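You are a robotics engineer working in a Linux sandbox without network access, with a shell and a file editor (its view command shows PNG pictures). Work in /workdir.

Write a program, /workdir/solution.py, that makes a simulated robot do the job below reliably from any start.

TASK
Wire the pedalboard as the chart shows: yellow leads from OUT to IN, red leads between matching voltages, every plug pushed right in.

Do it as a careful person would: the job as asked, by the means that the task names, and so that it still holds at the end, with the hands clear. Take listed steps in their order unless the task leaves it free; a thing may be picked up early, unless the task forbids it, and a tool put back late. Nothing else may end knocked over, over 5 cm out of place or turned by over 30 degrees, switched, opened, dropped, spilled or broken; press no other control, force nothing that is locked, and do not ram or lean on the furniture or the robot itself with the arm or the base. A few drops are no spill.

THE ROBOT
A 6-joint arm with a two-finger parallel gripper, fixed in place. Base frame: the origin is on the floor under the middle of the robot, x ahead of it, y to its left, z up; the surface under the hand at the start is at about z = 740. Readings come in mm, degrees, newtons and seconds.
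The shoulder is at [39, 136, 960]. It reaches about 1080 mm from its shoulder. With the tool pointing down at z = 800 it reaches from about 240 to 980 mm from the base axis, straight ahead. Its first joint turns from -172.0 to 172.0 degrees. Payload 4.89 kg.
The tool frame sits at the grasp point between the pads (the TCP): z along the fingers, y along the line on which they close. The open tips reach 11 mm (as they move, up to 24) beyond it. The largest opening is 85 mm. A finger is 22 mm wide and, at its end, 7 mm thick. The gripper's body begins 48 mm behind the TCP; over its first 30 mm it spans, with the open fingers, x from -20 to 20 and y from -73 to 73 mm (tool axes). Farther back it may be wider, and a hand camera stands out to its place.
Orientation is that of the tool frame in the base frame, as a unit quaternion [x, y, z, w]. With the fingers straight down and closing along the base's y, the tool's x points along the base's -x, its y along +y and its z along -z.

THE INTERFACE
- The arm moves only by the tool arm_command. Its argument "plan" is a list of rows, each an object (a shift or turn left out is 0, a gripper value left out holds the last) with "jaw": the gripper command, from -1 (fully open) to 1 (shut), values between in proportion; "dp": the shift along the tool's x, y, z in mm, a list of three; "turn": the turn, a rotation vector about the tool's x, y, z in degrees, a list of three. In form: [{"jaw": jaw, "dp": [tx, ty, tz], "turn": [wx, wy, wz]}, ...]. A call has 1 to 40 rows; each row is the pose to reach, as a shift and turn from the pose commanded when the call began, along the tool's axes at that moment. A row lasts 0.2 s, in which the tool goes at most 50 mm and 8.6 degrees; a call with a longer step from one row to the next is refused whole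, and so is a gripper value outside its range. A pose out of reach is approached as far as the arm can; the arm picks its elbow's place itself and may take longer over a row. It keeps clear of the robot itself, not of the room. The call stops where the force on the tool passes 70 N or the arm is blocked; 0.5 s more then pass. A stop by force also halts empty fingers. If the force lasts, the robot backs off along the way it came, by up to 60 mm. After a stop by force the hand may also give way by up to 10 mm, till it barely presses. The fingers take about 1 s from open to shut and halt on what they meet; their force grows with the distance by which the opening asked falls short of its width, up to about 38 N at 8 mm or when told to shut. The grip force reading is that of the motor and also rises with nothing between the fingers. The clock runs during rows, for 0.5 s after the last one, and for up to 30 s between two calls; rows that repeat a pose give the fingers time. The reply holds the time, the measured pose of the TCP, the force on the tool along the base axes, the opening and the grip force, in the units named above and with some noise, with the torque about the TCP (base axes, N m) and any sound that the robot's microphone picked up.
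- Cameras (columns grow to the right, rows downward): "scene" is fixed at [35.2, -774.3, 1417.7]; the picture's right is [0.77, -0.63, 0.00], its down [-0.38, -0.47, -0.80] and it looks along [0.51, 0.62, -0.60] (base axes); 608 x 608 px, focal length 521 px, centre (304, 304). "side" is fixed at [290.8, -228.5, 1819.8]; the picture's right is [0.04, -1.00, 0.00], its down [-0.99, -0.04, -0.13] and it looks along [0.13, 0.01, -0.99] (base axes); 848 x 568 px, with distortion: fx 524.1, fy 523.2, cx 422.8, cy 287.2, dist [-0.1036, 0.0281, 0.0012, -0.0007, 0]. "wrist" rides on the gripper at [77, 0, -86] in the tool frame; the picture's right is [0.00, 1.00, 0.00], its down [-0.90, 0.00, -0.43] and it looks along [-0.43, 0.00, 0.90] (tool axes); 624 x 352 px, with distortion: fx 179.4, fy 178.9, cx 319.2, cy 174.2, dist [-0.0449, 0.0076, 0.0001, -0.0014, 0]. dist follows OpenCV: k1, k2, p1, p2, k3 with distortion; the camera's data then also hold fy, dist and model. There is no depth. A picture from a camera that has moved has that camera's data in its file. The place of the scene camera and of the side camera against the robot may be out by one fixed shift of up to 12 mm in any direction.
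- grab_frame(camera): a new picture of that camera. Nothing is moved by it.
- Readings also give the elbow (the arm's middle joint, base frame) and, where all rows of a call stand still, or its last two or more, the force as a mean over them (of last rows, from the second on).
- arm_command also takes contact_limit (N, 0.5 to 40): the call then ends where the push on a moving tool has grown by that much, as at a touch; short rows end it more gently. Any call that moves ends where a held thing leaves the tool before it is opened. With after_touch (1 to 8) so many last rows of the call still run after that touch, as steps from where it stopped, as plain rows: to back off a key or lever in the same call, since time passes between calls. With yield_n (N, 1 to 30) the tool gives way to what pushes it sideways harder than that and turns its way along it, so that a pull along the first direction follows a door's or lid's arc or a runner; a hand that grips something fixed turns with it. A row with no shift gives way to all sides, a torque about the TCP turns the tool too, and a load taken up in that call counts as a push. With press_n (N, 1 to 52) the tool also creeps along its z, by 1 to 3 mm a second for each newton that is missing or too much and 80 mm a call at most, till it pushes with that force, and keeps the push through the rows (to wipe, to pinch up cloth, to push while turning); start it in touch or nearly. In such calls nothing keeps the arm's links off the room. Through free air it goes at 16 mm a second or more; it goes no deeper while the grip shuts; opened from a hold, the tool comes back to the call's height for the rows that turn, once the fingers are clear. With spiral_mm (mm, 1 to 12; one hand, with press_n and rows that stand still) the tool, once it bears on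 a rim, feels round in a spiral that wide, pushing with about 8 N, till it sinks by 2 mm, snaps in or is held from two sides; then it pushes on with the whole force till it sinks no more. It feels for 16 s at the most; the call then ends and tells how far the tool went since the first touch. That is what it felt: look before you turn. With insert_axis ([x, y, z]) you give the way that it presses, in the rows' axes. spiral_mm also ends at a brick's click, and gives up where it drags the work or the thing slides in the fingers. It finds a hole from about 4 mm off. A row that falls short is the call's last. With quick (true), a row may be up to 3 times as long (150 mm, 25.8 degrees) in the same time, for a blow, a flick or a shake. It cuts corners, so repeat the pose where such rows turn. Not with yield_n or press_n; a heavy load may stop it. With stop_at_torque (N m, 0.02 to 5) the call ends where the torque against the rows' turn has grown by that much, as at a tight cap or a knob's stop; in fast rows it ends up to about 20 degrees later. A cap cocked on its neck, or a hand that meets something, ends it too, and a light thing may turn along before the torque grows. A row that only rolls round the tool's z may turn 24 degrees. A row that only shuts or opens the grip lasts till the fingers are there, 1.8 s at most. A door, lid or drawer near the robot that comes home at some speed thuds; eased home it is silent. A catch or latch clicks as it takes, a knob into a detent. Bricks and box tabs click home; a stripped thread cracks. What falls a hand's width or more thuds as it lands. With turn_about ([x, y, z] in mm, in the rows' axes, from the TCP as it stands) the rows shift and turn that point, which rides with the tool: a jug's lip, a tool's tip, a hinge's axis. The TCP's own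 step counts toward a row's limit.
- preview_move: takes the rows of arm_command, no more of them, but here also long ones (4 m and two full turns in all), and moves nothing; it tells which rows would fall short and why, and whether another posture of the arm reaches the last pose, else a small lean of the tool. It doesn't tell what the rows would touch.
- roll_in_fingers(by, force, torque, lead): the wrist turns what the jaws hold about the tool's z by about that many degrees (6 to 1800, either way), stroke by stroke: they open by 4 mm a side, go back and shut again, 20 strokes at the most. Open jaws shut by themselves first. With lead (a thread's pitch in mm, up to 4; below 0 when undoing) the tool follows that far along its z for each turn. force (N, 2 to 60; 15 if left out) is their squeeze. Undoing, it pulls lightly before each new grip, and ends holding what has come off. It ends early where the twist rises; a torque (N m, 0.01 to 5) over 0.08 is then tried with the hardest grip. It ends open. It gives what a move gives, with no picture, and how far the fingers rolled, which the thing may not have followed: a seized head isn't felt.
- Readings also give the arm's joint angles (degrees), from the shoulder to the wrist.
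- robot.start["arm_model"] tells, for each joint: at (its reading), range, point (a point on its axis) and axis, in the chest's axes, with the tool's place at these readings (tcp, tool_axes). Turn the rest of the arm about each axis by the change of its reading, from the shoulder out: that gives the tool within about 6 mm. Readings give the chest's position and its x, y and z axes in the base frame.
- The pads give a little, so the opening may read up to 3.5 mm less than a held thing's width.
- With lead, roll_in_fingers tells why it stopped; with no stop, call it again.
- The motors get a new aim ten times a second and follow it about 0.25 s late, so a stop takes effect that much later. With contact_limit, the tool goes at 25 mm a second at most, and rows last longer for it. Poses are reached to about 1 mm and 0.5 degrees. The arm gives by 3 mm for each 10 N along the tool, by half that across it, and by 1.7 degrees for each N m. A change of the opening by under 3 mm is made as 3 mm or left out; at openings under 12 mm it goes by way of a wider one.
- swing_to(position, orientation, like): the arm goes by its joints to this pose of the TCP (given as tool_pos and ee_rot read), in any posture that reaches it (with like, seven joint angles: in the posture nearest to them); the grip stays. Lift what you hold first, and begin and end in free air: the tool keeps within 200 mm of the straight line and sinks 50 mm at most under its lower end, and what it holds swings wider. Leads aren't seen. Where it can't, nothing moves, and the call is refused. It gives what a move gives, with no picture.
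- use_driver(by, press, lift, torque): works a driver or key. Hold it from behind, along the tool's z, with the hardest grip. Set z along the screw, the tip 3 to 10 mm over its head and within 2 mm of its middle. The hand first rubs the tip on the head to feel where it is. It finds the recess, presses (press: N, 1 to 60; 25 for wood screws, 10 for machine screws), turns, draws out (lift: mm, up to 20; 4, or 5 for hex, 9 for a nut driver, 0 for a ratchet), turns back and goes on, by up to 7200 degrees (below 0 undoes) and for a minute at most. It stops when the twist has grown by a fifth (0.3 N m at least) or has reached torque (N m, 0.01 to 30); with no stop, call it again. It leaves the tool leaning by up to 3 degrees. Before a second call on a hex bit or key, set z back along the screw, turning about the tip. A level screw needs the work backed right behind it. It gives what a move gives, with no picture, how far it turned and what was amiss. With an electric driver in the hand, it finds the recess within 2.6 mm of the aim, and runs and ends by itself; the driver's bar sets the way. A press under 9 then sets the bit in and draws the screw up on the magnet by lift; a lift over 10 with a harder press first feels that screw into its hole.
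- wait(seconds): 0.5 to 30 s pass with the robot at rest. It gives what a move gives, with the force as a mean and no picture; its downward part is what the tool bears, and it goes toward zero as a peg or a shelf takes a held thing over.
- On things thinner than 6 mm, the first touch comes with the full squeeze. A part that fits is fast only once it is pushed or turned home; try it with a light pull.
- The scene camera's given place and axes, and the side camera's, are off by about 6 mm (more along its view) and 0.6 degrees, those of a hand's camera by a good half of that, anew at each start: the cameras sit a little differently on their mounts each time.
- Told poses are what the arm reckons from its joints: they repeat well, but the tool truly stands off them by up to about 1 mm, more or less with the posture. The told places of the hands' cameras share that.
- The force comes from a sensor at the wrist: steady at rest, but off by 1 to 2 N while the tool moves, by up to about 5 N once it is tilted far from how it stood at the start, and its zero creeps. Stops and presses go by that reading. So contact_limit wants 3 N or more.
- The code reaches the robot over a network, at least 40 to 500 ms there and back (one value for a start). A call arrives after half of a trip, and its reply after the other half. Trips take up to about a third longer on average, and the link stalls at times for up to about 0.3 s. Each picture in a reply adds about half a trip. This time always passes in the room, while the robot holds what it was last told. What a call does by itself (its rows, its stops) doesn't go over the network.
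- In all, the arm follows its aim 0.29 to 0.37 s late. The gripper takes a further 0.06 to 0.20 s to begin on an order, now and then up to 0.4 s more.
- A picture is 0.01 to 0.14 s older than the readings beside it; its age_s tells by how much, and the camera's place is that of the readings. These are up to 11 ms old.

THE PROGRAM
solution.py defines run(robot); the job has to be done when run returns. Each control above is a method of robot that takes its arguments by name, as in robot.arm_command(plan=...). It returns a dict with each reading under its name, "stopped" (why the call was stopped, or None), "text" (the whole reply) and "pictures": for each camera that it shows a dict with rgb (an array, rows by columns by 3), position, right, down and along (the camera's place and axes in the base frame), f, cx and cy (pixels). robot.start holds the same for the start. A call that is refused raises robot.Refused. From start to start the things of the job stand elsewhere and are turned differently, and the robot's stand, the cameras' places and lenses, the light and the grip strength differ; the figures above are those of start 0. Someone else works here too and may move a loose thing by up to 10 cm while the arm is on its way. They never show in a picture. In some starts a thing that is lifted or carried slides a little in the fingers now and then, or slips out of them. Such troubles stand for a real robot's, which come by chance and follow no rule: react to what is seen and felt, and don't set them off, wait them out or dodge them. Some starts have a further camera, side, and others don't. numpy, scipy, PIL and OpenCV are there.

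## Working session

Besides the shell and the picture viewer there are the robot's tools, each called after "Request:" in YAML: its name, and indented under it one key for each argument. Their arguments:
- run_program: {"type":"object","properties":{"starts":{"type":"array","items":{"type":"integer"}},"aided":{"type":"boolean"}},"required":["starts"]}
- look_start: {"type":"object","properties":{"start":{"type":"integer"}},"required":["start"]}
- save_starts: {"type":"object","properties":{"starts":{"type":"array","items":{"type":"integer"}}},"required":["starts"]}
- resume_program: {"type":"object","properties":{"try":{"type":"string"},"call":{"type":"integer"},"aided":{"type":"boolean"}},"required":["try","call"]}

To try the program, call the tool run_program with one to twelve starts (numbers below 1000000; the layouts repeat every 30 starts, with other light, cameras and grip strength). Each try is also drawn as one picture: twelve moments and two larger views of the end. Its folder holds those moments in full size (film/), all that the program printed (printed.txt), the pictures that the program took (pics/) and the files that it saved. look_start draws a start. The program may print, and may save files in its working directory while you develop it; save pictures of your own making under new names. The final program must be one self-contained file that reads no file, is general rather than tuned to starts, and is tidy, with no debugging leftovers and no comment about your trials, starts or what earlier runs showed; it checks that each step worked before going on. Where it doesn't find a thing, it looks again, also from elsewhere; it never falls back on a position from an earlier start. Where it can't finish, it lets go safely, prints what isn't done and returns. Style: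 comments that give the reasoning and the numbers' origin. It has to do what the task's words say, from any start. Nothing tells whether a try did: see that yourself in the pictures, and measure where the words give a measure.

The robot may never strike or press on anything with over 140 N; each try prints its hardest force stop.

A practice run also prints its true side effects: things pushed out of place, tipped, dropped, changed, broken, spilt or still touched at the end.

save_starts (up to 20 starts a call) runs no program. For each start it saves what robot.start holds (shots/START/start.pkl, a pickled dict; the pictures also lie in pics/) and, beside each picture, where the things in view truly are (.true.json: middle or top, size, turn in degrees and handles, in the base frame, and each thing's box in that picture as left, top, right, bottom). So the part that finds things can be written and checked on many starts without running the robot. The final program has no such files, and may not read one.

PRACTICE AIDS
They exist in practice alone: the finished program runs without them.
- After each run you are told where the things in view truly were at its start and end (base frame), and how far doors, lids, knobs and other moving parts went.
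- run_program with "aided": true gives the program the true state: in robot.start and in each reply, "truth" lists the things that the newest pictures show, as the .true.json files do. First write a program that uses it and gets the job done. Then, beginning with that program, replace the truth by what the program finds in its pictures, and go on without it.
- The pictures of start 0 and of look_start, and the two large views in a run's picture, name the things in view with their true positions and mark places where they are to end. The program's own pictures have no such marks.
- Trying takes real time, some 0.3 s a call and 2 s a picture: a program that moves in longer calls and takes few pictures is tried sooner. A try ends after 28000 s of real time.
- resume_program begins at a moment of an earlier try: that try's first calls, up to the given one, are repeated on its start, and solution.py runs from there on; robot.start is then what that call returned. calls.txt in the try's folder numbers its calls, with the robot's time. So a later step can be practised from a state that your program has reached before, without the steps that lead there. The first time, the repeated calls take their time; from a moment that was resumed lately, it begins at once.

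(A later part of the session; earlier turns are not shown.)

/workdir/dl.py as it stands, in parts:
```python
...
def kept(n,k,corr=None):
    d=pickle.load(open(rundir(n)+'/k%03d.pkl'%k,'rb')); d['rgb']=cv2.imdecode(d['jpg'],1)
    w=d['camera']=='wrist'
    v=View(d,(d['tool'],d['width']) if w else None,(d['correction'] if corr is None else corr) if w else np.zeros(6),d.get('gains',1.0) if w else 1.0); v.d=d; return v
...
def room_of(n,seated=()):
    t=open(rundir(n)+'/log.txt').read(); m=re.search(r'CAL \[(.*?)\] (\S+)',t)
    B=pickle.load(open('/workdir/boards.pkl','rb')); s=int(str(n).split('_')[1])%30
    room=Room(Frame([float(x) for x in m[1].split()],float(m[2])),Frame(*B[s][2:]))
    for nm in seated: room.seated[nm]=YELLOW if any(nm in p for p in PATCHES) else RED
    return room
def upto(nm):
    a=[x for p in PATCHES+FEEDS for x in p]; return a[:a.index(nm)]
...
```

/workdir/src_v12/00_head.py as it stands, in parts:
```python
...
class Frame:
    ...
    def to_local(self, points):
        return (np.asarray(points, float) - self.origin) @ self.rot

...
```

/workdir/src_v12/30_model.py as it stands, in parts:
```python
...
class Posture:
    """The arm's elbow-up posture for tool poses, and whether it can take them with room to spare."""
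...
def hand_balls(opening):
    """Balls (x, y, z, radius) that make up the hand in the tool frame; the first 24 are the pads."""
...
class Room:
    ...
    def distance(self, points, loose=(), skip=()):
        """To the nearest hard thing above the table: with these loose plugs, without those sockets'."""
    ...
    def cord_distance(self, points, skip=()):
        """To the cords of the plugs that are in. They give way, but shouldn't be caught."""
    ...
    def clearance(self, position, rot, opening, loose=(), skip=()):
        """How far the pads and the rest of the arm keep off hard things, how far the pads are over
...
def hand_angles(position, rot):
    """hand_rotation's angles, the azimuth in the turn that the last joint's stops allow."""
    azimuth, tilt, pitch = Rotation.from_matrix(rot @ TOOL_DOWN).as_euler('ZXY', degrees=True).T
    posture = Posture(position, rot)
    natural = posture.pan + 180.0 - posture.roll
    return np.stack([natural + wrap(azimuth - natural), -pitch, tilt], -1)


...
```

View /workdir/v/a.jpg

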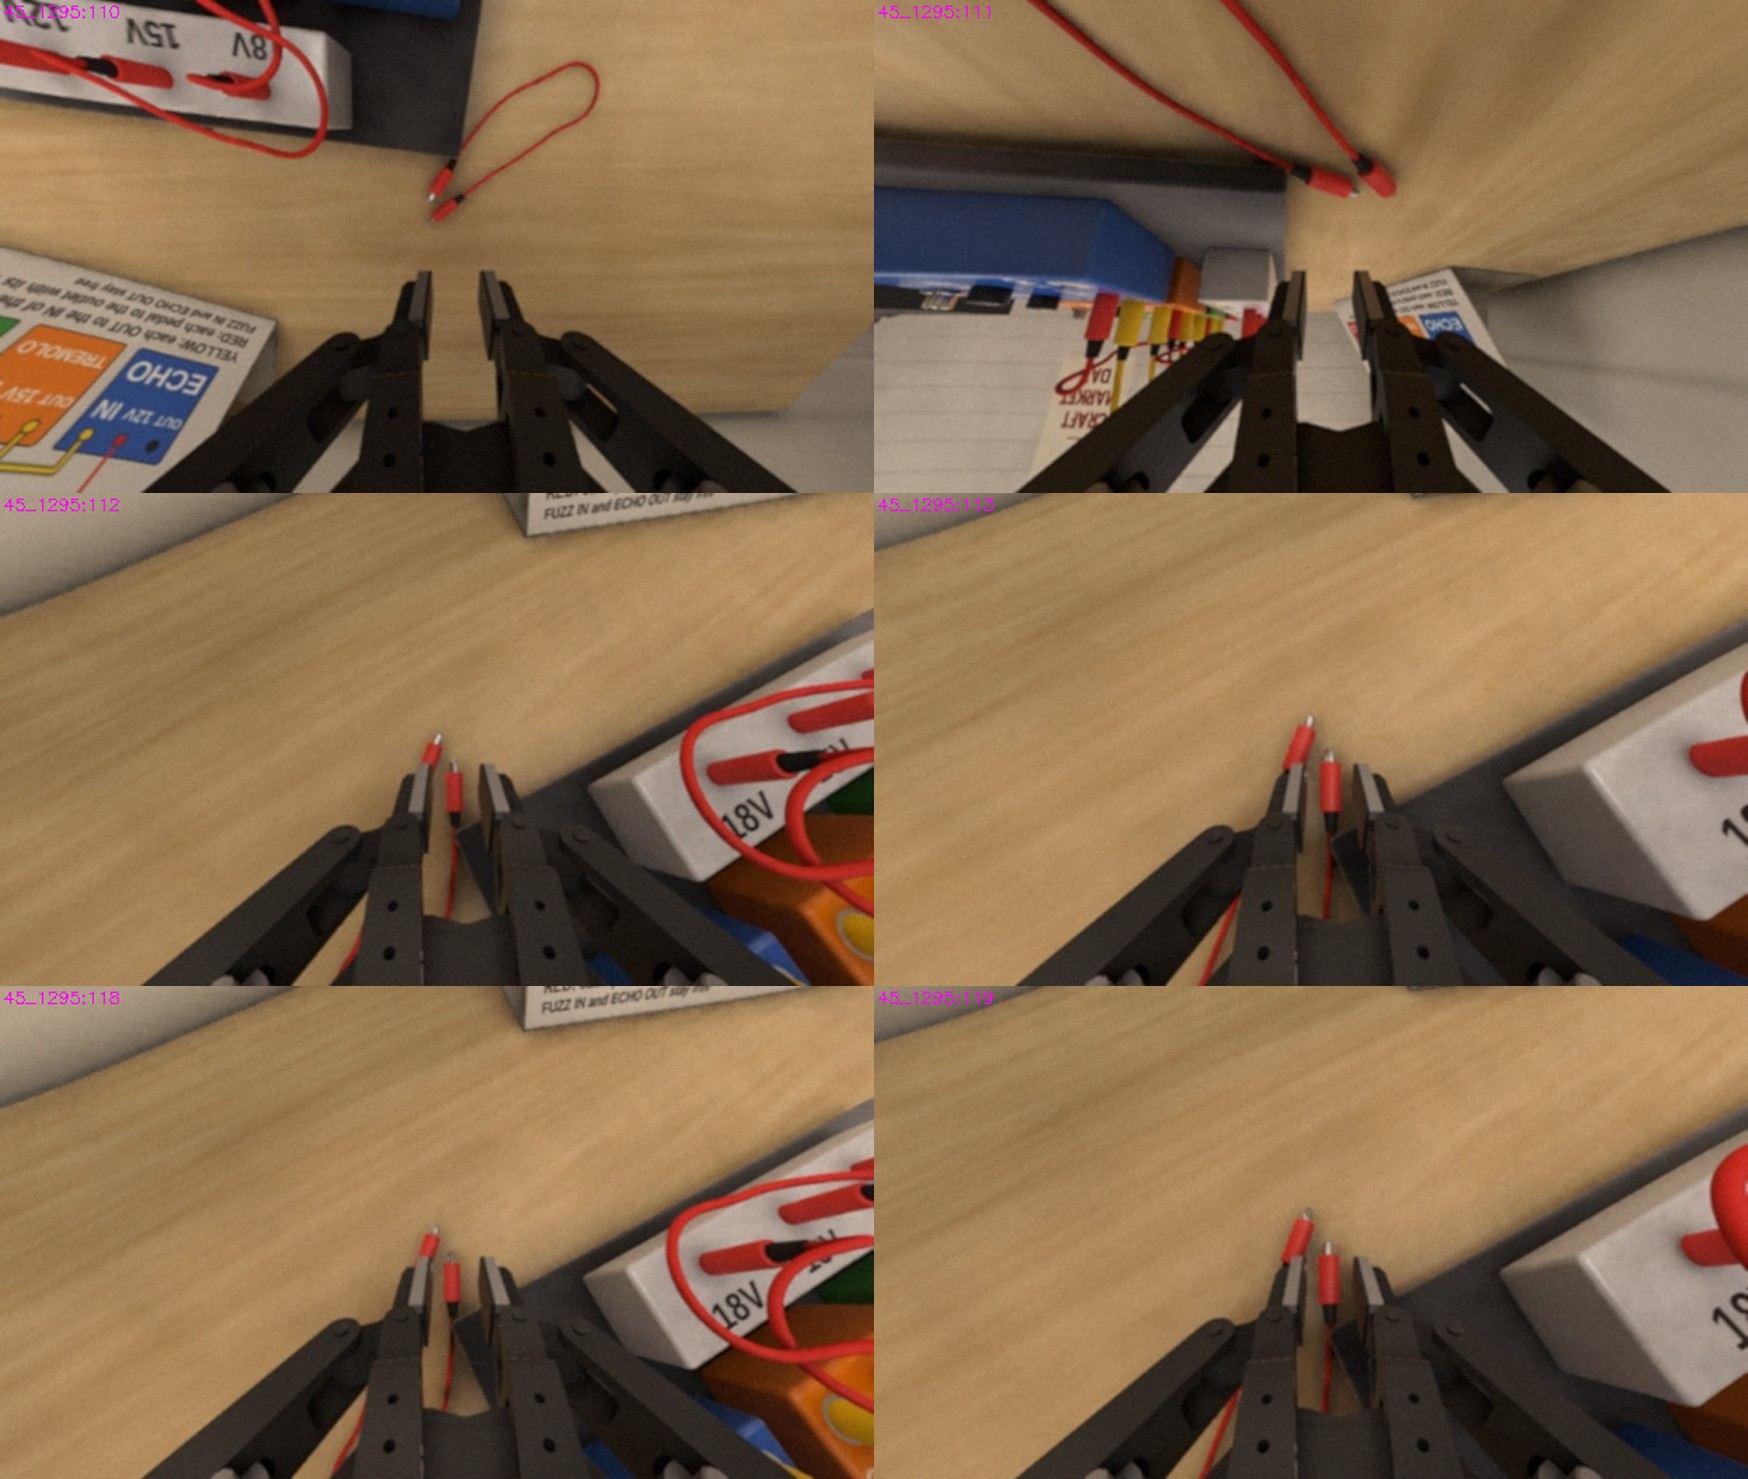

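```bash
cd /workdir && cat src/30_model.py; cat dl.py
```

```text
# ---------------------------------------------------------------------------------------------
# The arm and the room as shapes, to plan with. Poses are (position, rotation matrix), also stacked.
# ---------------------------------------------------------------------------------------------
# Link lengths, from the joint axes in robot.start['arm_model'].
SHOULDER = np.array([60.0, 0.0, 960.0])
UPPER_ARM, FOREARM, FOREARM_SIDE, WRIST_SIDE, WRIST_LINK, HAND = 425.0, 392.0, 7.0, 134.0, 100.0, 242.0

TIP = 24.0                      # the nearly shut fingers reach this far past the TCP
PAD = 11.0                      # half of a finger's width
OPEN = 85.0
CAMERA = np.array([77.0, 0.0, -86.0])
TOOL_DOWN = np.diag([1.0, -1.0, -1.0])


def hand_rotation(azimuth, pitch, tilt=0.0):
    """The camera on the side azimuth; the fingers swung from straight down toward it by pitch."""
    angles = np.stack(np.broadcast_arrays(azimuth, tilt, -np.asarray(pitch, float)), -1)
    return Rotation.from_euler('ZXY', angles, degrees=True).as_matrix() @ TOOL_DOWN


class Posture:
    """The arm's elbow-up posture for tool poses, and whether it can take them with room to spare."""

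    def __init__(self, position, rot):
        z = rot[..., 2]
        self.wrist = position - HAND * z
        reach = self.wrist - SHOULDER
        radius = np.maximum(np.hypot(reach[..., 0], reach[..., 1]), WRIST_SIDE + 1)
        self.pan = azimuth_of(reach) - np.degrees(np.arcsin(WRIST_SIDE / radius))
        out, side = heading(self.pan), heading(self.pan + 90.0)
        link = unit(np.cross(z, side))
        self.roll = np.degrees(np.arctan2(np.sum(np.cross(-link, rot[..., 0]) * z, -1),
                                          np.sum(-link * rot[..., 0], -1)))
        self.knuckle = self.wrist - WRIST_LINK * link
        self.forearm_end = self.knuckle - (WRIST_SIDE - FOREARM_SIDE) * side
        ahead, above = np.sum((self.knuckle - SHOULDER) * out, -1), self.knuckle[..., 2] - SHOULDER[2]
        self.span = span = np.hypot(ahead, above)
        cosine = (UPPER_ARM ** 2 + span ** 2 - FOREARM ** 2) / (2 * UPPER_ARM * span)
        rise = np.arctan2(above, ahead) + np.arccos(np.clip(cosine, -1, 1))
        self.elbow = (SHOULDER + FOREARM_SIDE * side
                      + UPPER_ARM * (np.cos(rise)[..., None] * out + np.sin(rise)[..., None] * UP))
        # Folded tighter than 185 mm the wrist meets the shoulder; 817 mm is the stretched arm.
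        self.possible = ((span > 185) & (span < 800) & (ahead > 120) & (np.abs(self.roll) < 171)
                         & (np.abs(np.sum(z * side, -1)) < 0.94))

    def balls(self):
        """Centres and radii of balls round the wrist's housings and the forearm."""
        forearm = self.elbow - self.forearm_end
        centres = [self.knuckle, (self.knuckle + self.forearm_end) / 2, (self.knuckle + self.wrist) / 2]
        centres += [self.forearm_end + share * forearm for share in (0.0, 0.2, 0.45)]
        return np.stack(centres, -2), np.array([62.0, 48.0, 48.0, 62.0, 45.0, 45.0])


def tip_reach(opening):
    """The fingers move on an arc: wide open they reach 11 mm past the TCP."""
    return TIP - 13.0 * (max(opening - 10.0, 0.0) / 75.0) ** 2


def hand_balls(opening):
    """Balls (x, y, z, radius) that make up the hand in the tool frame; the first 24 are the pads."""
    tip, gap = tip_reach(opening), opening / 2
    balls = [(x, s * (gap + 3.5), tip - back, 3.5)
             for s in (-1, 1) for x in (-7.5, 0, 7.5) for back in (3.5, 11, 19, 27)]
    for s in (-1, 1):
        for x in (-1, 1):
            balls += [(5 * x, s * (gap + 8), tip - 38, 8), (6 * x, s * (gap + 14), tip - 52, 13),
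                      (7 * x, s * (0.3 * opening + 32), -45, 13),
                      (5 * x, s * (0.12 * opening + 47), -66, 15)]
        balls += [(0, 22 * s, -66, 20), (-47, 7 * s, -103, 19), (-47, 7 * s, -122, 19)]   # palm, box
    balls += [(0, 0, z, 40) for z in (-105, -130, -160, -195)] + [(0, 0, -242, 50), (0, 0, -265, 48)]
    balls += [(82, 0, -97, 21), (64, 0, -117, 12), (48, 0, -134, 12)]                 # camera, stalk
    return np.array(balls, float)


def segment_distance(points, start, end):
    along = end - start
    share = np.clip((points - start) @ along / (along @ along + 1e-9), 0, 1)
    return np.linalg.norm(points - start - share[..., None] * along, axis=-1)


def box_distance(points, middle, half):
    out = np.abs(points - middle) - half
    return np.linalg.norm(np.maximum(out, 0), axis=-1) + np.minimum(out.max(-1), 0)


Clearance = namedtuple('Clearance', 'pads rest table cords wrist')


class Room:
    """What the arm has to keep clear of."""

    def __init__(self, board, chart):
        self.board, self.chart = board, chart
        self.seated = {}        # socket name: the kind of plug that is home in it

    @property
    def table(self):
        return self.board.origin[2] - BOARD_HEIGHT

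    def plug_in(self, name, kind):
        """A plug as it stands when it is home in this socket."""
        return Plug(kind, self.board.socket(name) + kind.barrel / 2 * UP, -UP)

    def board_distance(self, points):
        local = self.board.to_local(points)
        distance = box_distance(local, (0, -3, PLATE_HEIGHT - BOARD_HEIGHT - 10), (214, 107, 10))
        distance = np.minimum(distance, box_distance(local, (0, 68, -30), (130, 25, 30)))
        # The pedals are alike and symmetric, so fold them all onto one half of one.
        local[..., 0] = np.abs(np.abs(np.abs(local[..., 0]) - 105.6) - 52.8)
        distance = np.minimum(distance, box_distance(local, (0, -42.5, -30), (44, 58, 30)))
        distance = np.minimum(distance, box_distance(local, (16, -49, 5), (3, 3, 5)) - 5.5)    # knob
        return np.minimum(distance, box_distance(local, (0, -90, 7), (1, 1, 7)) - 7.5)   # footswitch

    def chart_distance(self, points):
        """To the wedge that the chart fills, and to the wall, which is no nearer than its foot."""
        u, v, z = np.moveaxis(self.chart.to_local(points), -1, 0)
        lean = np.radians(CHART_LEAN)
        out = np.stack([np.abs(u) - CHART_HALF_WIDTH, z * np.sin(lean) - v * np.cos(lean),
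                        z - CHART_LENGTH * np.cos(lean)], -1)
        wedge = np.linalg.norm(np.maximum(out, 0), axis=-1) + np.minimum(out.max(-1), 0)
        foot = self.chart.to_base([[s * CHART_HALF_WIDTH, 185.0, 0] for s in (-1, 1)])
        return np.minimum(wedge - 8.0, foot[:, 0].max() - points[..., 0])     # 8: its pose's error

    def distance(self, points, loose=(), skip=()):
        """To the nearest hard thing above the table: with these loose plugs, without those sockets'."""
        distance = np.minimum(self.board_distance(points), self.chart_distance(points))
        for name, kind in self.seated.items():
            if name not in skip:
                foot = self.board.socket(name)
                distance = np.minimum(distance, segment_distance(
                    points, foot, foot + (kind.barrel + 3) * UP) - kind.radius)
        for plug in loose:
            distance = np.minimum(distance, segment_distance(points, plug.tip, plug.tail) - plug.kind.radius)
        return distance

    def cord_distance(self, points, skip=()):
        """To the cords of the plugs that are in. They give way, but shouldn't be caught."""
        distance = np.full(points.shape[:-1], 999.0)
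        local = self.board.to_local(points)
        for pair in PATCHES:        # the stiff yellow ones stand as arches
            count = sum(name in self.seated for name in pair)
            if count and not set(pair) & set(skip):
                middle = (SOCKETS[pair[0]][0] + SOCKETS[pair[1]][0]) / 2
                half = (26, 6, 45) if count == 2 else (34, 14, 55)
                distance = np.minimum(distance, box_distance(local, (middle, 0, 80), half))
        for name, kind in self.seated.items():      # the red ones bend over just above the boot
            if kind is RED and name not in skip:
                distance = np.minimum(distance, box_distance(local, (*SOCKETS[name], 46), (3, 3, 6)) - 5)
        return distance

    def tangle(self, positions, rots):
        """How deep the fingertips or the camera are in the space where finished power leads may
        stand in loops: up to 90 mm round the line that runs 70 mm over their two sockets."""
        points = np.stack([positions + TIP * rots[..., 2], positions + rots @ CAMERA])
        depth = np.zeros(positions.shape[:-1])
        for pair in FEEDS:
            if all(name in self.seated for name in pair):
                ends = [self.board.socket(name) + 70 * UP for name in pair]
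                depth = np.maximum(depth, 90 - segment_distance(points, *ends).min(0))
        return depth

    def clearance(self, position, rot, opening, loose=(), skip=()):
        """How far the pads and the rest of the arm keep off hard things, how far the pads are over
        the table, and the hand and the wrist from the cords; all -99 where the arm can't take the pose.

        The balls round the wrist's housings reach 15 mm lower than these do.
        """
        balls = hand_balls(opening)
        posture = Posture(position, rot)
        arm_centres, arm_radii = posture.balls()
        hand = position[..., None, :] + balls[:, :3] @ np.swapaxes(rot, -1, -2)
        centres, radii = np.concatenate([hand, arm_centres], -2), np.concatenate([balls[:, 3], arm_radii])
        gaps = self.distance(centres, loose, skip) - radii
        heights = centres[..., 2] - self.table - radii
        found = [gaps[..., :24], np.minimum(gaps, heights)[..., 24:], heights[..., :24],
                 self.cord_distance(hand, skip) - balls[:, 3], self.cord_distance(arm_centres) - arm_radii + 15]
        return Clearance(*(np.where(posture.possible, part.min(-1), -99.0) for part in found))


def hand_angles(position, rot):
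    """hand_rotation's angles, the azimuth in the turn that the last joint's stops allow."""
    azimuth, tilt, pitch = Rotation.from_matrix(rot @ TOOL_DOWN).as_euler('ZXY', degrees=True).T
    posture = Posture(position, rot)
    natural = posture.pan + 180.0 - posture.roll
    return np.stack([natural + wrap(azimuth - natural), -pitch, tilt], -1)


def interpolate(poses, step=45.0, turn=8.0):
    """Poses along straight legs through those given (the first left out), each a row's worth."""
    positions, rots = [], []
    for (p0, r0), (p1, r1) in zip(poses, poses[1:]):
        a0, a1 = hand_angles(p0, r0), hand_angles(p1, r1)
        count = int(np.ceil(max(np.linalg.norm(p1 - p0) / step, np.linalg.norm(a1 - a0) / turn, 0.1)))
        while True:
            shares = np.arange(count + 1)[:, None] / count
            leg = hand_rotation(*(a0 + shares * (a1 - a0)).T)
            turns = Rotation.from_matrix(np.swapaxes(leg[:-1], 1, 2) @ leg[1:]).magnitude()
            if np.degrees(turns.max()) <= turn + 0.2:
                break
            count += 1
        positions.append((p0 + shares * (p1 - p0))[1:])
        rots.append(leg[1:])
    return np.concatenate(positions), np.concatenate(rots)


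def viewpoint(target, distance, azimuth, pitch, tilt=0.0):
    """The pose from which the hand camera sees the target a little clear of the fingertips."""
    rot = hand_rotation(azimuth, pitch, tilt)
    sight = np.array([-np.sin(np.radians(12.0)), 0.0, np.cos(np.radians(12.0))])
    return target - rot @ (CAMERA + distance * sight), rot


def grasp_pose(plug, side, angle, depth):
    """The hand on a plug: its z at angle to the plug's axis, leaning out to side, camera outmost.

    One corner of each pad passes the axis by depth (on the table that can be the radius at most).
    The other corner is the lowest part of the hand once the plug is upright, so it stays a few
    mm behind the barrel's face.
    """
    sine, cosine = np.sin(np.radians(angle)), np.cos(np.radians(angle))
    z, x = cosine * plug.axis - sine * side, sine * plug.axis + cosine * side
    spare = min(plug.kind.barrel - 23.0, 5.0)
    corner = plug.face - min(2 * PAD * sine + spare, plug.kind.barrel - 5.0) * plug.axis - depth * side
    return corner - TIP * z + PAD * x, axes(z, x)


def upright_pose(held, face, azimuth):
    """The pose that holds a plug pin down with its face at a point, the hand leaning to azimuth."""
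    rot = hand_rotation(azimuth, -np.degrees(np.arctan2(held.axis[0], held.axis[2])))
    return face - rot @ held.face, rot


def lying_pose(held, middle, azimuth):
    """The pose that lays a plug flat with its middle at a point, its pin toward azimuth."""
    angle = np.degrees(np.arctan2(held.axis[0], held.axis[2]))
    rot = hand_rotation(azimuth + 180.0 * (angle < 0), np.copysign(90.0, angle) - angle)
    return middle - rot @ held.middle, rot


def shifted(pose, by):
    return pose[0] + by, pose[1]


import glob,pickle,sys
exec(''.join(open(f).read() for f in sorted(glob.glob('/workdir/src/[0-9]*.py'))))
def log(*a): print(*a)
def rundir(n):
    n=str(n).split('_'); return glob.glob('/workdir/runs/%03d_start%s'%(int(n[0]),n[1] if len(n)>1 else '*'))[0]
def kept(n,k,corr=None):
    d=pickle.load(open(rundir(n)+'/k%03d.pkl'%k,'rb')); d['rgb']=cv2.imdecode(d['jpg'],1)
    w=d['camera']=='wrist'
    v=View(d,(d['tool'],d['width']) if w else None,(d['correction'] if corr is None else corr) if w else np.zeros(6),d.get('gains',1.0) if w else 1.0); v.d=d; return v
def save(ims,cols,name='a',sc=1):
    ims=[cv2.resize(np.clip(i,0,255).astype(np.uint8),None,fx=sc,fy=sc,interpolation=cv2.INTER_CUBIC if sc>=1 else cv2.INTER_AREA) for i in ims]
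    while len(ims)%cols: ims.append(ims[0]*0)
    out=np.vstack([np.hstack(ims[i:i+cols]) for i in range(0,len(ims),cols)])
    cv2.imwrite(f'/workdir/v/{name}.jpg',out[...,::-1] if out.ndim==3 else out,[1,90]); print(out.shape)
def show(room,p):
    m=room.board.to_local(p.middle); a=p.axis@room.board.rot
    return '(%.0f %.0f %.1f az%.0f el%.0f q%.2f)'%(*m,np.degrees(np.arctan2(-a[0],a[1]))%360,np.degrees(np.arcsin(a[2])),p.quality)
import re
def room_of(n,seated=()):
    t=open(rundir(n)+'/log.txt').read(); m=re.search(r'CAL \[(.*?)\] (\S+)',t)
    B=pickle.load(open('/workdir/boards.pkl','rb')); s=int(str(n).split('_')[1])%30
    room=Room(Frame([float(x) for x in m[1].split()],float(m[2])),Frame(*B[s][2:]))
    for nm in seated: room.seated[nm]=YELLOW if any(nm in p for p in PATCHES) else RED
    return room
def upto(nm):
    a=[x for p in PATCHES+FEEDS for x in p]; return a[:a.index(nm)]
def plug_at(room,kind,u,v,z,az,el=0):
    return Plug(kind,room.board.to_base([u,v,z]),heading(room.board.facing+az)*np.cos(np.radians(el))+np.sin(np.radians(el))*UP)
def why(room,start,goal,opening=24.,load=None):
    for nm,p in (('start',start),('goal',goal)):
        po=Posture(*p); print(' ',nm,room.board.to_local(p[0]).round(),p[0].round(),hand_angles(*p).round(),'span %.0f roll %.0f pan %.0f'%(po.span,po.roll,po.pan),np.round(room.clearance(*p,opening),0))
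    r=plan_route(room,start,goal,opening,load); print('  route',r and len(r))
def job_at(room,pose,opening=24.):
    class A: pass
    j=Job.__new__(Job); j.room=room; j.arm=A(); j.arm.opening=opening; j.arm.pose=pose; j.arm.resync=lambda:None; j.arm.look=lambda:None; j.held=None; j.loose=[]; j.scans=[]
    j.move=lambda *a,**k:None
    j.slow=0
    def follow(p,r,**o):
        j.slow+=len(p)*bool(o); j.arm.pose=(p[-1],r[-1]); return True
    j.arm.follow=follow; j.arm.width=13.; j.put=None
    return j
true_miss=lambda *a:''
```

```bash
cd /workdir && cat src/00_head.py; sed -n 1,212p src/10_board.py
```

```text
"""Wire the pedalboard: three yellow patch leads and four red power leads.

Lengths are in mm and angles in degrees. Board coordinates have their origin in the middle of the
pedals' row of sockets, u to the right along that row, v to the back and the third axis up.
"""
import itertools
from collections import namedtuple
from contextlib import suppress
from dataclasses import dataclass, replace

import cv2
import numpy as np
from scipy.optimize import least_squares
from scipy.spatial.transform import Rotation

UP = np.array([0.0, 0.0, 1.0])

# ---------------------------------------------------------------------------------------------
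# The things. Sizes are measured in calibrated pictures of the hand camera.
# ---------------------------------------------------------------------------------------------
TABLE_Z = 740.0
BOARD_HEIGHT = 65.5             # table to the tops of the pedals and of the battery pack
PLATE_HEIGHT = 14.0             # the black plate under them
PEDALS = {'ECHO': -158.4, 'TREMOLO': -52.8, 'DRIVE': 52.8, 'FUZZ': 158.4}     # u of each middle
OUTLETS = {'18V': -90.0, '15V': -30.0, '12V': 30.0, '9V': 90.0}
OUTLET_V = 77.0
SOCKETS = {f'{pedal} {name}': (u + du, 0.0) for pedal, u in PEDALS.items()
           for name, du in (('OUT', -30.0), ('DC', 0.0), ('IN', 30.0))}
SOCKETS.update({name: (u, OUTLET_V) for name, u in OUTLETS.items()})

# What the chart shows, in the order of work. The patch leads come first, as the limp power leads
# could cover their jacks. The outlets are filled from the left, as the hand leans over those to
# the right. Of each power lead, the socket from which its free end lies handiest comes first.
PATCHES = [('ECHO IN', 'TREMOLO OUT'), ('TREMOLO IN', 'DRIVE OUT'), ('DRIVE IN', 'FUZZ OUT')]
FEEDS = [('18V', 'DRIVE DC'), ('15V', 'TREMOLO DC'), ('ECHO DC', '12V'), ('9V', 'FUZZ DC')]

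CHART_HALF_WIDTH, CHART_LENGTH, CHART_LEAN = 210.0, 297.0, 30.0      # an A3 card, leaning back

RGB = {'blue': (40, 85, 180), 'orange': (225, 120, 35), 'green': (60, 145, 55),
       'red': (190, 35, 35), 'grey': (175, 178, 182), 'black': (45, 45, 48),
       'wood': (190, 165, 120), 'white': (200, 198, 192)}
PEDAL_COLOURS = ('blue', 'orange', 'green', 'red')


@dataclass(frozen=True)
class Kind:
    """A kind of lead. Each plug is a metal pin, a coloured barrel and a black boot, in a line."""
    colour: str
    radius: float
    barrel: float
    pin: float
    boot: float
    cord: float
    hang: float     # how far below the TCP the other plug ends when one is held up


YELLOW = Kind('yellow', 7.0, 30.0, 30.0, 10.0, 185.0, 125.0)
RED = Kind('red', 6.0, 26.0, 10.0, 10.0, 290.0, 275.0)


def unit(v):
    v = np.asarray(v, float)
    return v / np.maximum(np.linalg.norm(v, axis=-1, keepdims=True), 1e-9)


def heading(azimuth):
    """The level direction at this angle from the base's x."""
    a = np.radians(azimuth)
    return np.stack([np.cos(a), np.sin(a), np.zeros_like(a)], -1)


def azimuth_of(v):
    return np.degrees(np.arctan2(v[..., 1], v[..., 0]))


def wrap(angle):
    return (angle + 180.0) % 360.0 - 180.0


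def axes(z, x):
    """The right-handed frame with this z, and its x as near as can be to the one given."""
    z = unit(z)
    x = unit(x - np.sum(x * z, -1, keepdims=True) * z)
    return np.stack([x, np.cross(z, x), z], -1)


def grid(*ranges):
    return np.array(list(itertools.product(*ranges)), float)


class Frame:
    """An upright frame (the board's or the chart's); facing is the azimuth of its v."""

    def __init__(self, origin, facing):
        self.origin, self.facing = np.array(origin, float), float(facing)
        self.u, self.v = heading(facing - 90.0), heading(facing)
        self.rot = np.stack([self.u, self.v, UP], 1)

    def to_base(self, points):
        return np.asarray(points, float) @ self.rot.T + self.origin

    def to_local(self, points):
        return (np.asarray(points, float) - self.origin) @ self.rot

    def socket(self, name):
        return self.to_base([*SOCKETS[name], 0.0])


# ---------------------------------------------------------------------------------------------
# Pictures, and finding the board and the chart in them.
# ---------------------------------------------------------------------------------------------
class View:
    """A picture with its camera. correction: a shift and a turn of the camera in its own axes.

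    hand is the tool's pose and the fingers' opening, if the camera rides on it.
    """

    def __init__(self, picture, hand=None, correction=np.zeros(6), gains=1.0):
        self.rgb = np.asarray(picture['rgb'], np.float32)
        self.hand, self.gains = hand, gains
        self.focal = np.array([picture['f'], picture.get('fy', picture['f'])])
        self.centre = np.array([picture['cx'], picture['cy']])
        self.dist = picture.get('dist', np.zeros(5))
        self.told_position = np.array(picture['position'], float)
        told = np.stack([picture['right'], picture['down'], picture['along']], 1)
        self.told_rot = Rotation.from_matrix(told).as_matrix()
        self.cache = {}
        self.correct(correction)

    def correct(self, correction):
        self.position = self.told_position + self.told_rot @ correction[:3]
        self.rot = self.told_rot @ Rotation.from_rotvec(correction[3:], degrees=True).as_matrix()

    def project(self, points):
        """Pixels of points in the base frame; far outside the picture if they are behind it."""
        local = (np.asarray(points) - self.position) @ self.rot
        depth = np.maximum(local[..., 2], 1.0)
        x, y = local[..., 0] / depth, local[..., 1] / depth
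        k1, k2, p1, p2, k3 = self.dist
        r2 = np.minimum(x * x + y * y, 6.0)
        gain = 1 + r2 * (k1 + r2 * (k2 + r2 * k3))
        xd = x * gain + 2 * p1 * x * y + p2 * (r2 + 2 * x * x)
        yd = y * gain + p1 * (r2 + 2 * y * y) + 2 * p2 * x * y
        return np.stack([xd, yd], -1) * self.focal + self.centre

    def shows(self, pixels):
        """Which pixels are in the picture, and not behind the fingers or the palm."""
        col, row = pixels[..., 0], pixels[..., 1]
        height, width = self.rgb.shape[:2]
        inside = (col > 1) & (col < width - 2) & (row > 1) & (row < height - 2)
        if self.hand is not None:
            (position, rot), opening = self.hand
            corners = [(PAD, side * opening / 2, tip_reach(opening)) for side in (-1, 1)]
            left, right = self.project(position + corners @ rot.T)
            down = row - min(left[1], right[1]) + 4
            aside = np.abs(col - (left[0] + right[0]) / 2) - (right[0] - left[0]) / 2
            # Each finger widens from its tip, faster from its knuckle on; then comes the palm.
            finger = 14 + (0.3 + opening / 400) * down + 2.2 * np.maximum(down - 40 + opening / 12, 0)
            inside &= (down < 0) | (aside > finger) | (aside < 0) & (down < 85)
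        return inside


def sample(image, pixels):
    """Bilinear values of an image at pixels given in an array of any shape."""
    flat = np.clip(pixels.reshape(-1, 2), -9, 9999).astype(np.float32)
    count, width = len(flat), min(max(len(flat), 1), 4096)      # remap wants sides under 32767
    flat = np.pad(flat, ((0, -count % width), (0, 0))).reshape(-1, width, 2)
    values = cv2.remap(image, flat, None, cv2.INTER_LINEAR, borderMode=cv2.BORDER_REPLICATE)
    return values.reshape((-1,) + image.shape[2:])[:count].reshape(pixels.shape[:-1] + image.shape[2:])


def tints(rgb):
    """Two opponent colours and a little of the brightness: hardly changed by light or glare."""
    r, g, b = np.moveaxis(np.asarray(rgb, np.float32), -1, 0)
    total = r + g + b + 60
    return np.stack([(r - g) / total, (g - b) / total, 0.15 * np.log(total)], -1)


def board_pattern():
    """Points on and round the board, and their colours."""
    spots = []
    for u, colour in zip(PEDALS.values(), PEDAL_COLOURS):
        spots += [((u + du, v, 0), colour) for du in (-34, 0, 34) for v in (-92, -60, -32, 8)]
    spots += [((u, v, 0), 'grey') for u in (-120, -60, 0, 60, 120) for v in (52, 85)]
    plate = PLATE_HEIGHT - BOARD_HEIGHT
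    spots += [((u, v, plate), 'black') for u in (-200, -170, 170, 200) for v in (65, 90)]
    spots += [((u, v, -BOARD_HEIGHT), 'wood') for u, v in
              [(-260, 80), (260, 80), (-190, 125), (-190, -135), (0, -135), (190, -135)]]
    return np.array([p for p, _ in spots], float), tints([RGB[c] for _, c in spots])


def chart_pattern():
    """Points on the chart, given across it and up its slope, and their colours."""
    spots = []
    for u, colour in zip((-141, -47, 47, 141), PEDAL_COLOURS):
        spots += [((u + du, s), colour) for du in (-30, 0, 30) for s in (68, 100, 136)]
    spots += [((u, s), 'white') for u in (-198, 198) for s in (20, 100, 180, 240)]
    spots += [((u, s), 'white') for u in (-140, -47, 47, 140) for s in (35, 185)]
    lean = np.radians(CHART_LEAN)
    points = [(u, s * np.sin(lean), s * np.cos(lean)) for (u, s), _ in spots]
    return np.array(points), tints([RGB[c] for _, c in spots])


def pattern_match(views, pattern, poses, z, blur):
    """How well the pattern fits at each pose (x, y, facing): correlations, summed over views."""
    points, wanted = pattern
    u, v = heading(poses[:, 2] - 90.0), heading(poses[:, 2])
    places = points[:, :1] * u[:, None] + points[:, 1:2] * v[:, None]
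    places[..., :2] += poses[:, None, :2]
    places[..., 2] = z + points[:, 2]
    total = np.zeros(len(poses))
    for view in views:
        distance = np.linalg.norm(places[len(poses) // 2].mean(0) - view.position)
        image = tints(cv2.GaussianBlur(view.rgb, (0, 0), max(0.7, blur * view.focal[0] / distance)))
        pixels = view.project(places)
        weight = view.shows(pixels)[..., None].astype(np.float32)
        count = weight.sum(1, keepdims=True) + 1e-6
        seen = sample(image, pixels)
        seen = (seen - (seen * weight).sum(1, keepdims=True) / count) * weight
        model = (wanted - (wanted * weight).sum(1, keepdims=True) / count) * weight
        scale = np.sqrt(((seen ** 2).sum((1, 2)) + 0.3) * (wanted.var(0).sum() * len(wanted)))
        total += (seen * model).sum((1, 2)) / scale
    return total


def find_pattern(views, pattern, z, xs, ys, facings):
    """The best pose of a pattern in a coarse grid of poses, refined twice; and how well it fits."""
    poses = grid(xs, ys, facings)
    step = np.array([xs[1] - xs[0], ys[1] - ys[0], facings[1] - facings[0]], float)
    for _ in range(3):
        parts = np.array_split(poses, 1 + len(poses) // 4000)
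        scores = np.concatenate([pattern_match(views, pattern, part, z, max(step[0] / 4, 2.0))
                                 for part in parts])
        best = poses[np.argmax(scores)]
        step = step / 3
        poses = best + grid(*[range(-3, 4)] * 3) * step
    quality = max(pattern_match([view], pattern, best[None], z, 2.0)[0] for view in views)
    return Frame([best[0], best[1], z], best[2]), quality


def find_board(views):
    """Searches all of the table that the arm can work on."""
    return find_pattern(views, board_pattern(), TABLE_Z + BOARD_HEIGHT, np.arange(380, 921, 24),
                        np.arange(-560, 441, 24), np.arange(-40, 41, 10))


def find_chart(views, board):
    """The chart stands somewhere behind the board."""
    x, y = board.origin[:2]
    return find_pattern(views, chart_pattern(), TABLE_Z, np.arange(x + 70, x + 480, 24),
                        np.arange(y - 500, y + 400, 24), np.arange(-40, 41, 10))


def spot_sockets(view, board, names, reach):
    """Pixels of the open sockets within reach (mm) of their expected places: {name: pixel}.

    The surroundings of each socket are redrawn as if seen from above, where it is a dark disc
    (in a bright ring, if it is a jack) that a template finds to a fraction of a pixel.
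    """
    cell, half = 0.5, 14
    span = half + int(reach / cell)
    steps = np.arange(-span, span + 1) * cell
    across, along = np.meshgrid(steps, steps)
    radius = np.hypot(across, along)[span - half:span + half + 1, span - half:span + half + 1]
    template = np.clip((radius - 3.3) / 2 + 0.5, 0, 1).astype(np.float32)
    grey = view.rgb.max(-1)
    found = {}
    for name in names:
        middle = board.socket(name)
        sight = unit(view.position - middle)
        pixels = view.project(middle + across[..., None] * board.u + along[..., None] * board.v)
        if sight[2] < 0.55 or not view.shows(pixels).all():      # too slanted, or hidden
            continue
        match = cv2.matchTemplate(sample(grey, pixels), template, cv2.TM_CCOEFF_NORMED)
        row, col = np.unravel_index(np.argmax(match), match.shape)
        if match[row, col] < 0.6 or min(row, col) < 1 or max(row, col) > len(match) - 2:
            continue
        offset = []
        for index, (a, b, c) in ((col, match[row, col - 1:col + 2]), (row, match[row - 1:row + 2, col])):
            offset.append((index + 0.5 * (a - c) / min(a - 2 * b + c, -1e-6) + half - span) * cell)
        found[name] = view.project(middle + offset[0] * board.u + offset[1] * board.v)
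    return found


Calibration = namedtuple('Calibration', 'board correction sightings misfit')


def calibrate(views, rough):
    """The board's pose and the hand camera's mounting error together, from the sockets in views.

    A fit reaches 11 mm, and from afar the board may seem twice that off, so nine are begun.
    """
    fits = [fit_sockets(views, Frame(rough.origin + shift, rough.facing))
            for shift in grid((0, -14, 14), (0, -14, 14), (0,))]
    return max(fits, key=lambda fit: fit.sightings - 20 * fit.misfit)


def fit_sockets(views, board):
    guess = np.concatenate([board.origin, [board.facing], np.zeros(6)])
    prior = np.array([3.0, 3.0, 3.0, 0.5, 0.5, 0.5]) / 0.3      # its usual size, per pixel of noise
    for view in views:
        view.correct(guess[4:])
    for reach in (11, 5, 3):
        sightings = [spot_sockets(view, board, SOCKETS, reach) for view in views]

        def misfit(values):
            frame, errors = Frame(values[:3], values[3]), [values[4:] / prior]
            for view, found in zip(views, sightings):
                view.correct(values[4:])
                if found:
                    places = np.array([frame.socket(name) for name in found])
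                    errors.append((view.project(places) - list(found.values())).ravel())
            return np.concatenate(errors)

        guess = least_squares(misfit, guess, loss='soft_l1', f_scale=0.5).x
        errors = np.abs(misfit(guess)[6:])
        board = Frame(guess[:3], guess[3])
    return Calibration(board, guess[4:], len(errors) // 2, np.median(errors) if len(errors) else np.inf)
```

```bash
cd /workdir && cat > t50.py <<'E'
from dl import *
room=room_of('45_1295',upto('9V'))
print(room.table, room.board.origin, room.board.facing)
for k in (113,119,125,131):
    v=kept('45_1295',k); pose=v.d['tool']
    print(k,room.board.to_local(pose[0]).round(1),hand_angles(*pose).round(1),np.round(room.clearance(*pose,24.),1))
    balls=hand_balls(24.); c=pose[0]+balls[:,:3]@pose[1].T
    g=room.distance(c)-balls[:,3]; o=np.argsort(g)[:4]
    print([(balls[i].round().tolist(),round(g[i],1),room.board.to_local(c[i]).round().tolist()) for i in o])
    po=Posture(*pose); ac,ar=po.balls()
    print([(room.board.to_local(a).round().tolist(),r,round(float(room.distance(a[None])[0]-r)),round(float(room.cord_distance(a[None])[0]-r))) for a,r in zip(ac,ar)])
E
python3 t50.py; ls runs/045_start1295 | grep -v pkl; grep -n "" runs/045_start1295/calls.txt | sed -n '1,3p'
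```

```text
740.4 [664.5  -7.9 805.9] -7.7
113 [-210.7  118.4  -32.2] [3.268e+02 4.230e+01 1.000e-01] [ 8.  16.9  9.9 42.4 10.9]
[([-8.0, 16.0, 13.0, 4.0], np.float64(8.0), [-195.0, 114.0, -47.0]), ([-8.0, 16.0, 5.0, 4.0], np.float64(8.7), [-198.0, 110.0, -41.0]), ([-8.0, 16.0, 20.0, 4.0], np.float64(11.5), [-193.0, 119.0, -52.0]), ([-8.0, 16.0, -3.0, 4.0], np.float64(13.3), [-200.0, 105.0, -35.0])]
[([-251.0, -108.0, 93.0], np.float64(62.0), 43, 77), ([-192.0, -86.0, 93.0], np.float64(48.0), 30, 44), ([-266.0, -68.0, 120.0], np.float64(48.0), 88, 88), ([-132.0, -64.0, 93.0], np.float64(62.0), 17, -4), ([-116.0, -108.0, 156.0], np.float64(45.0), 97, 61), ([-96.0, -162.0, 235.0], np.float64(45.0), 183, 146)]
119 [-210.2  118.1  -31.4] [326.4  42.2   0. ] [ 8.  18.1 10.7 41.6 10.6]
[([-8.0, 16.0, 13.0, 4.0], np.float64(8.0), [-195.0, 114.0, -46.0]), ([-8.0, 16.0, 5.0, 4.0], np.float64(9.2), [-197.0, 109.0, -40.0]), ([-8.0, 16.0, 20.0, 4.0], np.float64(11.0), [-193.0, 118.0, -51.0]), ([-8.0, 16.0, -3.0, 4.0], np.float64(14.1), [-200.0, 104.0, -34.0])]
[([-252.0, -108.0, 95.0], np.float64(62.0), 45, 78), ([-192.0, -86.0, 95.0], np.float64(48.0), 32, 45), ([-267.0, -68.0, 121.0], np.float64(48.0), 89, 89), ([-133.0, -64.0, 95.0], np.float64(62.0), 18, -4), ([-117.0, -108.0, 157.0], np.float64(45.0), 98, 62), ([-96.0, -163.0, 236.0], np.float64(45.0), 185, 147)]
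125 [-209.2  118.3  -32.2] [327.6  42.5   0. ] [ 8.2 15.9  9.9 41.7 12.4]
[([-8.0, 16.0, 13.0, 4.0], np.float64(8.2), [-194.0, 115.0, -47.0]), ([-8.0, 16.0, 5.0, 4.0], np.float64(8.7), [-196.0, 110.0, -41.0]), ([-8.0, 16.0, 20.0, 4.0], np.float64(11.6), [-192.0, 119.0, -52.0]), ([-8.0, 16.0, -3.0, 4.0], np.float64(13.3), [-198.0, 105.0, -35.0])]
[([-249.0, -109.0, 92.0], np.float64(62.0), 41, 76), ([-189.0, -87.0, 92.0], np.float64(48.0), 28, 44), ([-263.0, -70.0, 119.0], np.float64(48.0), 86, 86), ([-129.0, -65.0, 92.0], np.float64(62.0), 16, -3), ([-114.0, -109.0, 155.0], np.float64(45.0), 96, 62), ([-94.0, -163.0, 234.0], np.float64(45.0), 183, 146)]
131 [-211.1  117.9  -31.2] [326.9  42.3  -0. ] [ 8.  17.8 10.9 41.7 11.3]
[([-8.0, 16.0, 13.0, 4.0], np.float64(8.0), [-196.0, 114.0, -46.0]), ([-8.0, 16.0, 5.0, 4.0], np.float64(9.4), [-198.0, 109.0, -40.0]), ([-8.0, 16.0, 20.0, 4.0], np.float64(10.9), [-194.0, 118.0, -51.0]), ([-8.0, 16.0, -3.0, 4.0], np.float64(14.3), [-200.0, 104.0, -34.0])]
[([-252.0, -108.0, 94.0], np.float64(62.0), 45, 78), ([-192.0, -86.0, 94.0], np.float64(48.0), 31, 45), ([-266.0, -69.0, 121.0], np.float64(48.0), 89, 89), ([-133.0, -64.0, 94.0], np.float64(62.0), 18, -4), ([-116.0, -108.0, 157.0], np.float64(45.0), 97, 62), ([-96.0, -163.0, 236.0], np.float64(45.0), 184, 147)]
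calls.txt
film
film.png
log.txt
pics
printed.txt
solution.py
1:1 2.8 s arm_command
2:2 2.9 s grab_frame
3:3 5.8 s arm_command
```

```bash
cd /workdir && ls runs/045_start1295/film; cat runs/045_start1295/printed.txt | tail -8; grep -n "^.* 87[5-9]\.. s" runs/045_start1295/calls.txt
```

```text
00_0s.png
01_53s.png
02_89s.png
03_142s.png
04_226s.png
05_354s.png
06_490s.png
07_678s.png
08_846s.png
09_1050s.png
10_1231s.png
11_1487s.png
9V something is in the way
9V something is in the way
9V something is in the way
9V something is in the way
9V something is in the way
9V something is in the way
9V something is in the way
Not done: the lead between 9V and FUZZ DC.
466:466 876.1 s arm_command
467:467 877.6 s arm_command
468:468 877.6 s grab_frame
469:469 879.0 s arm_command
```

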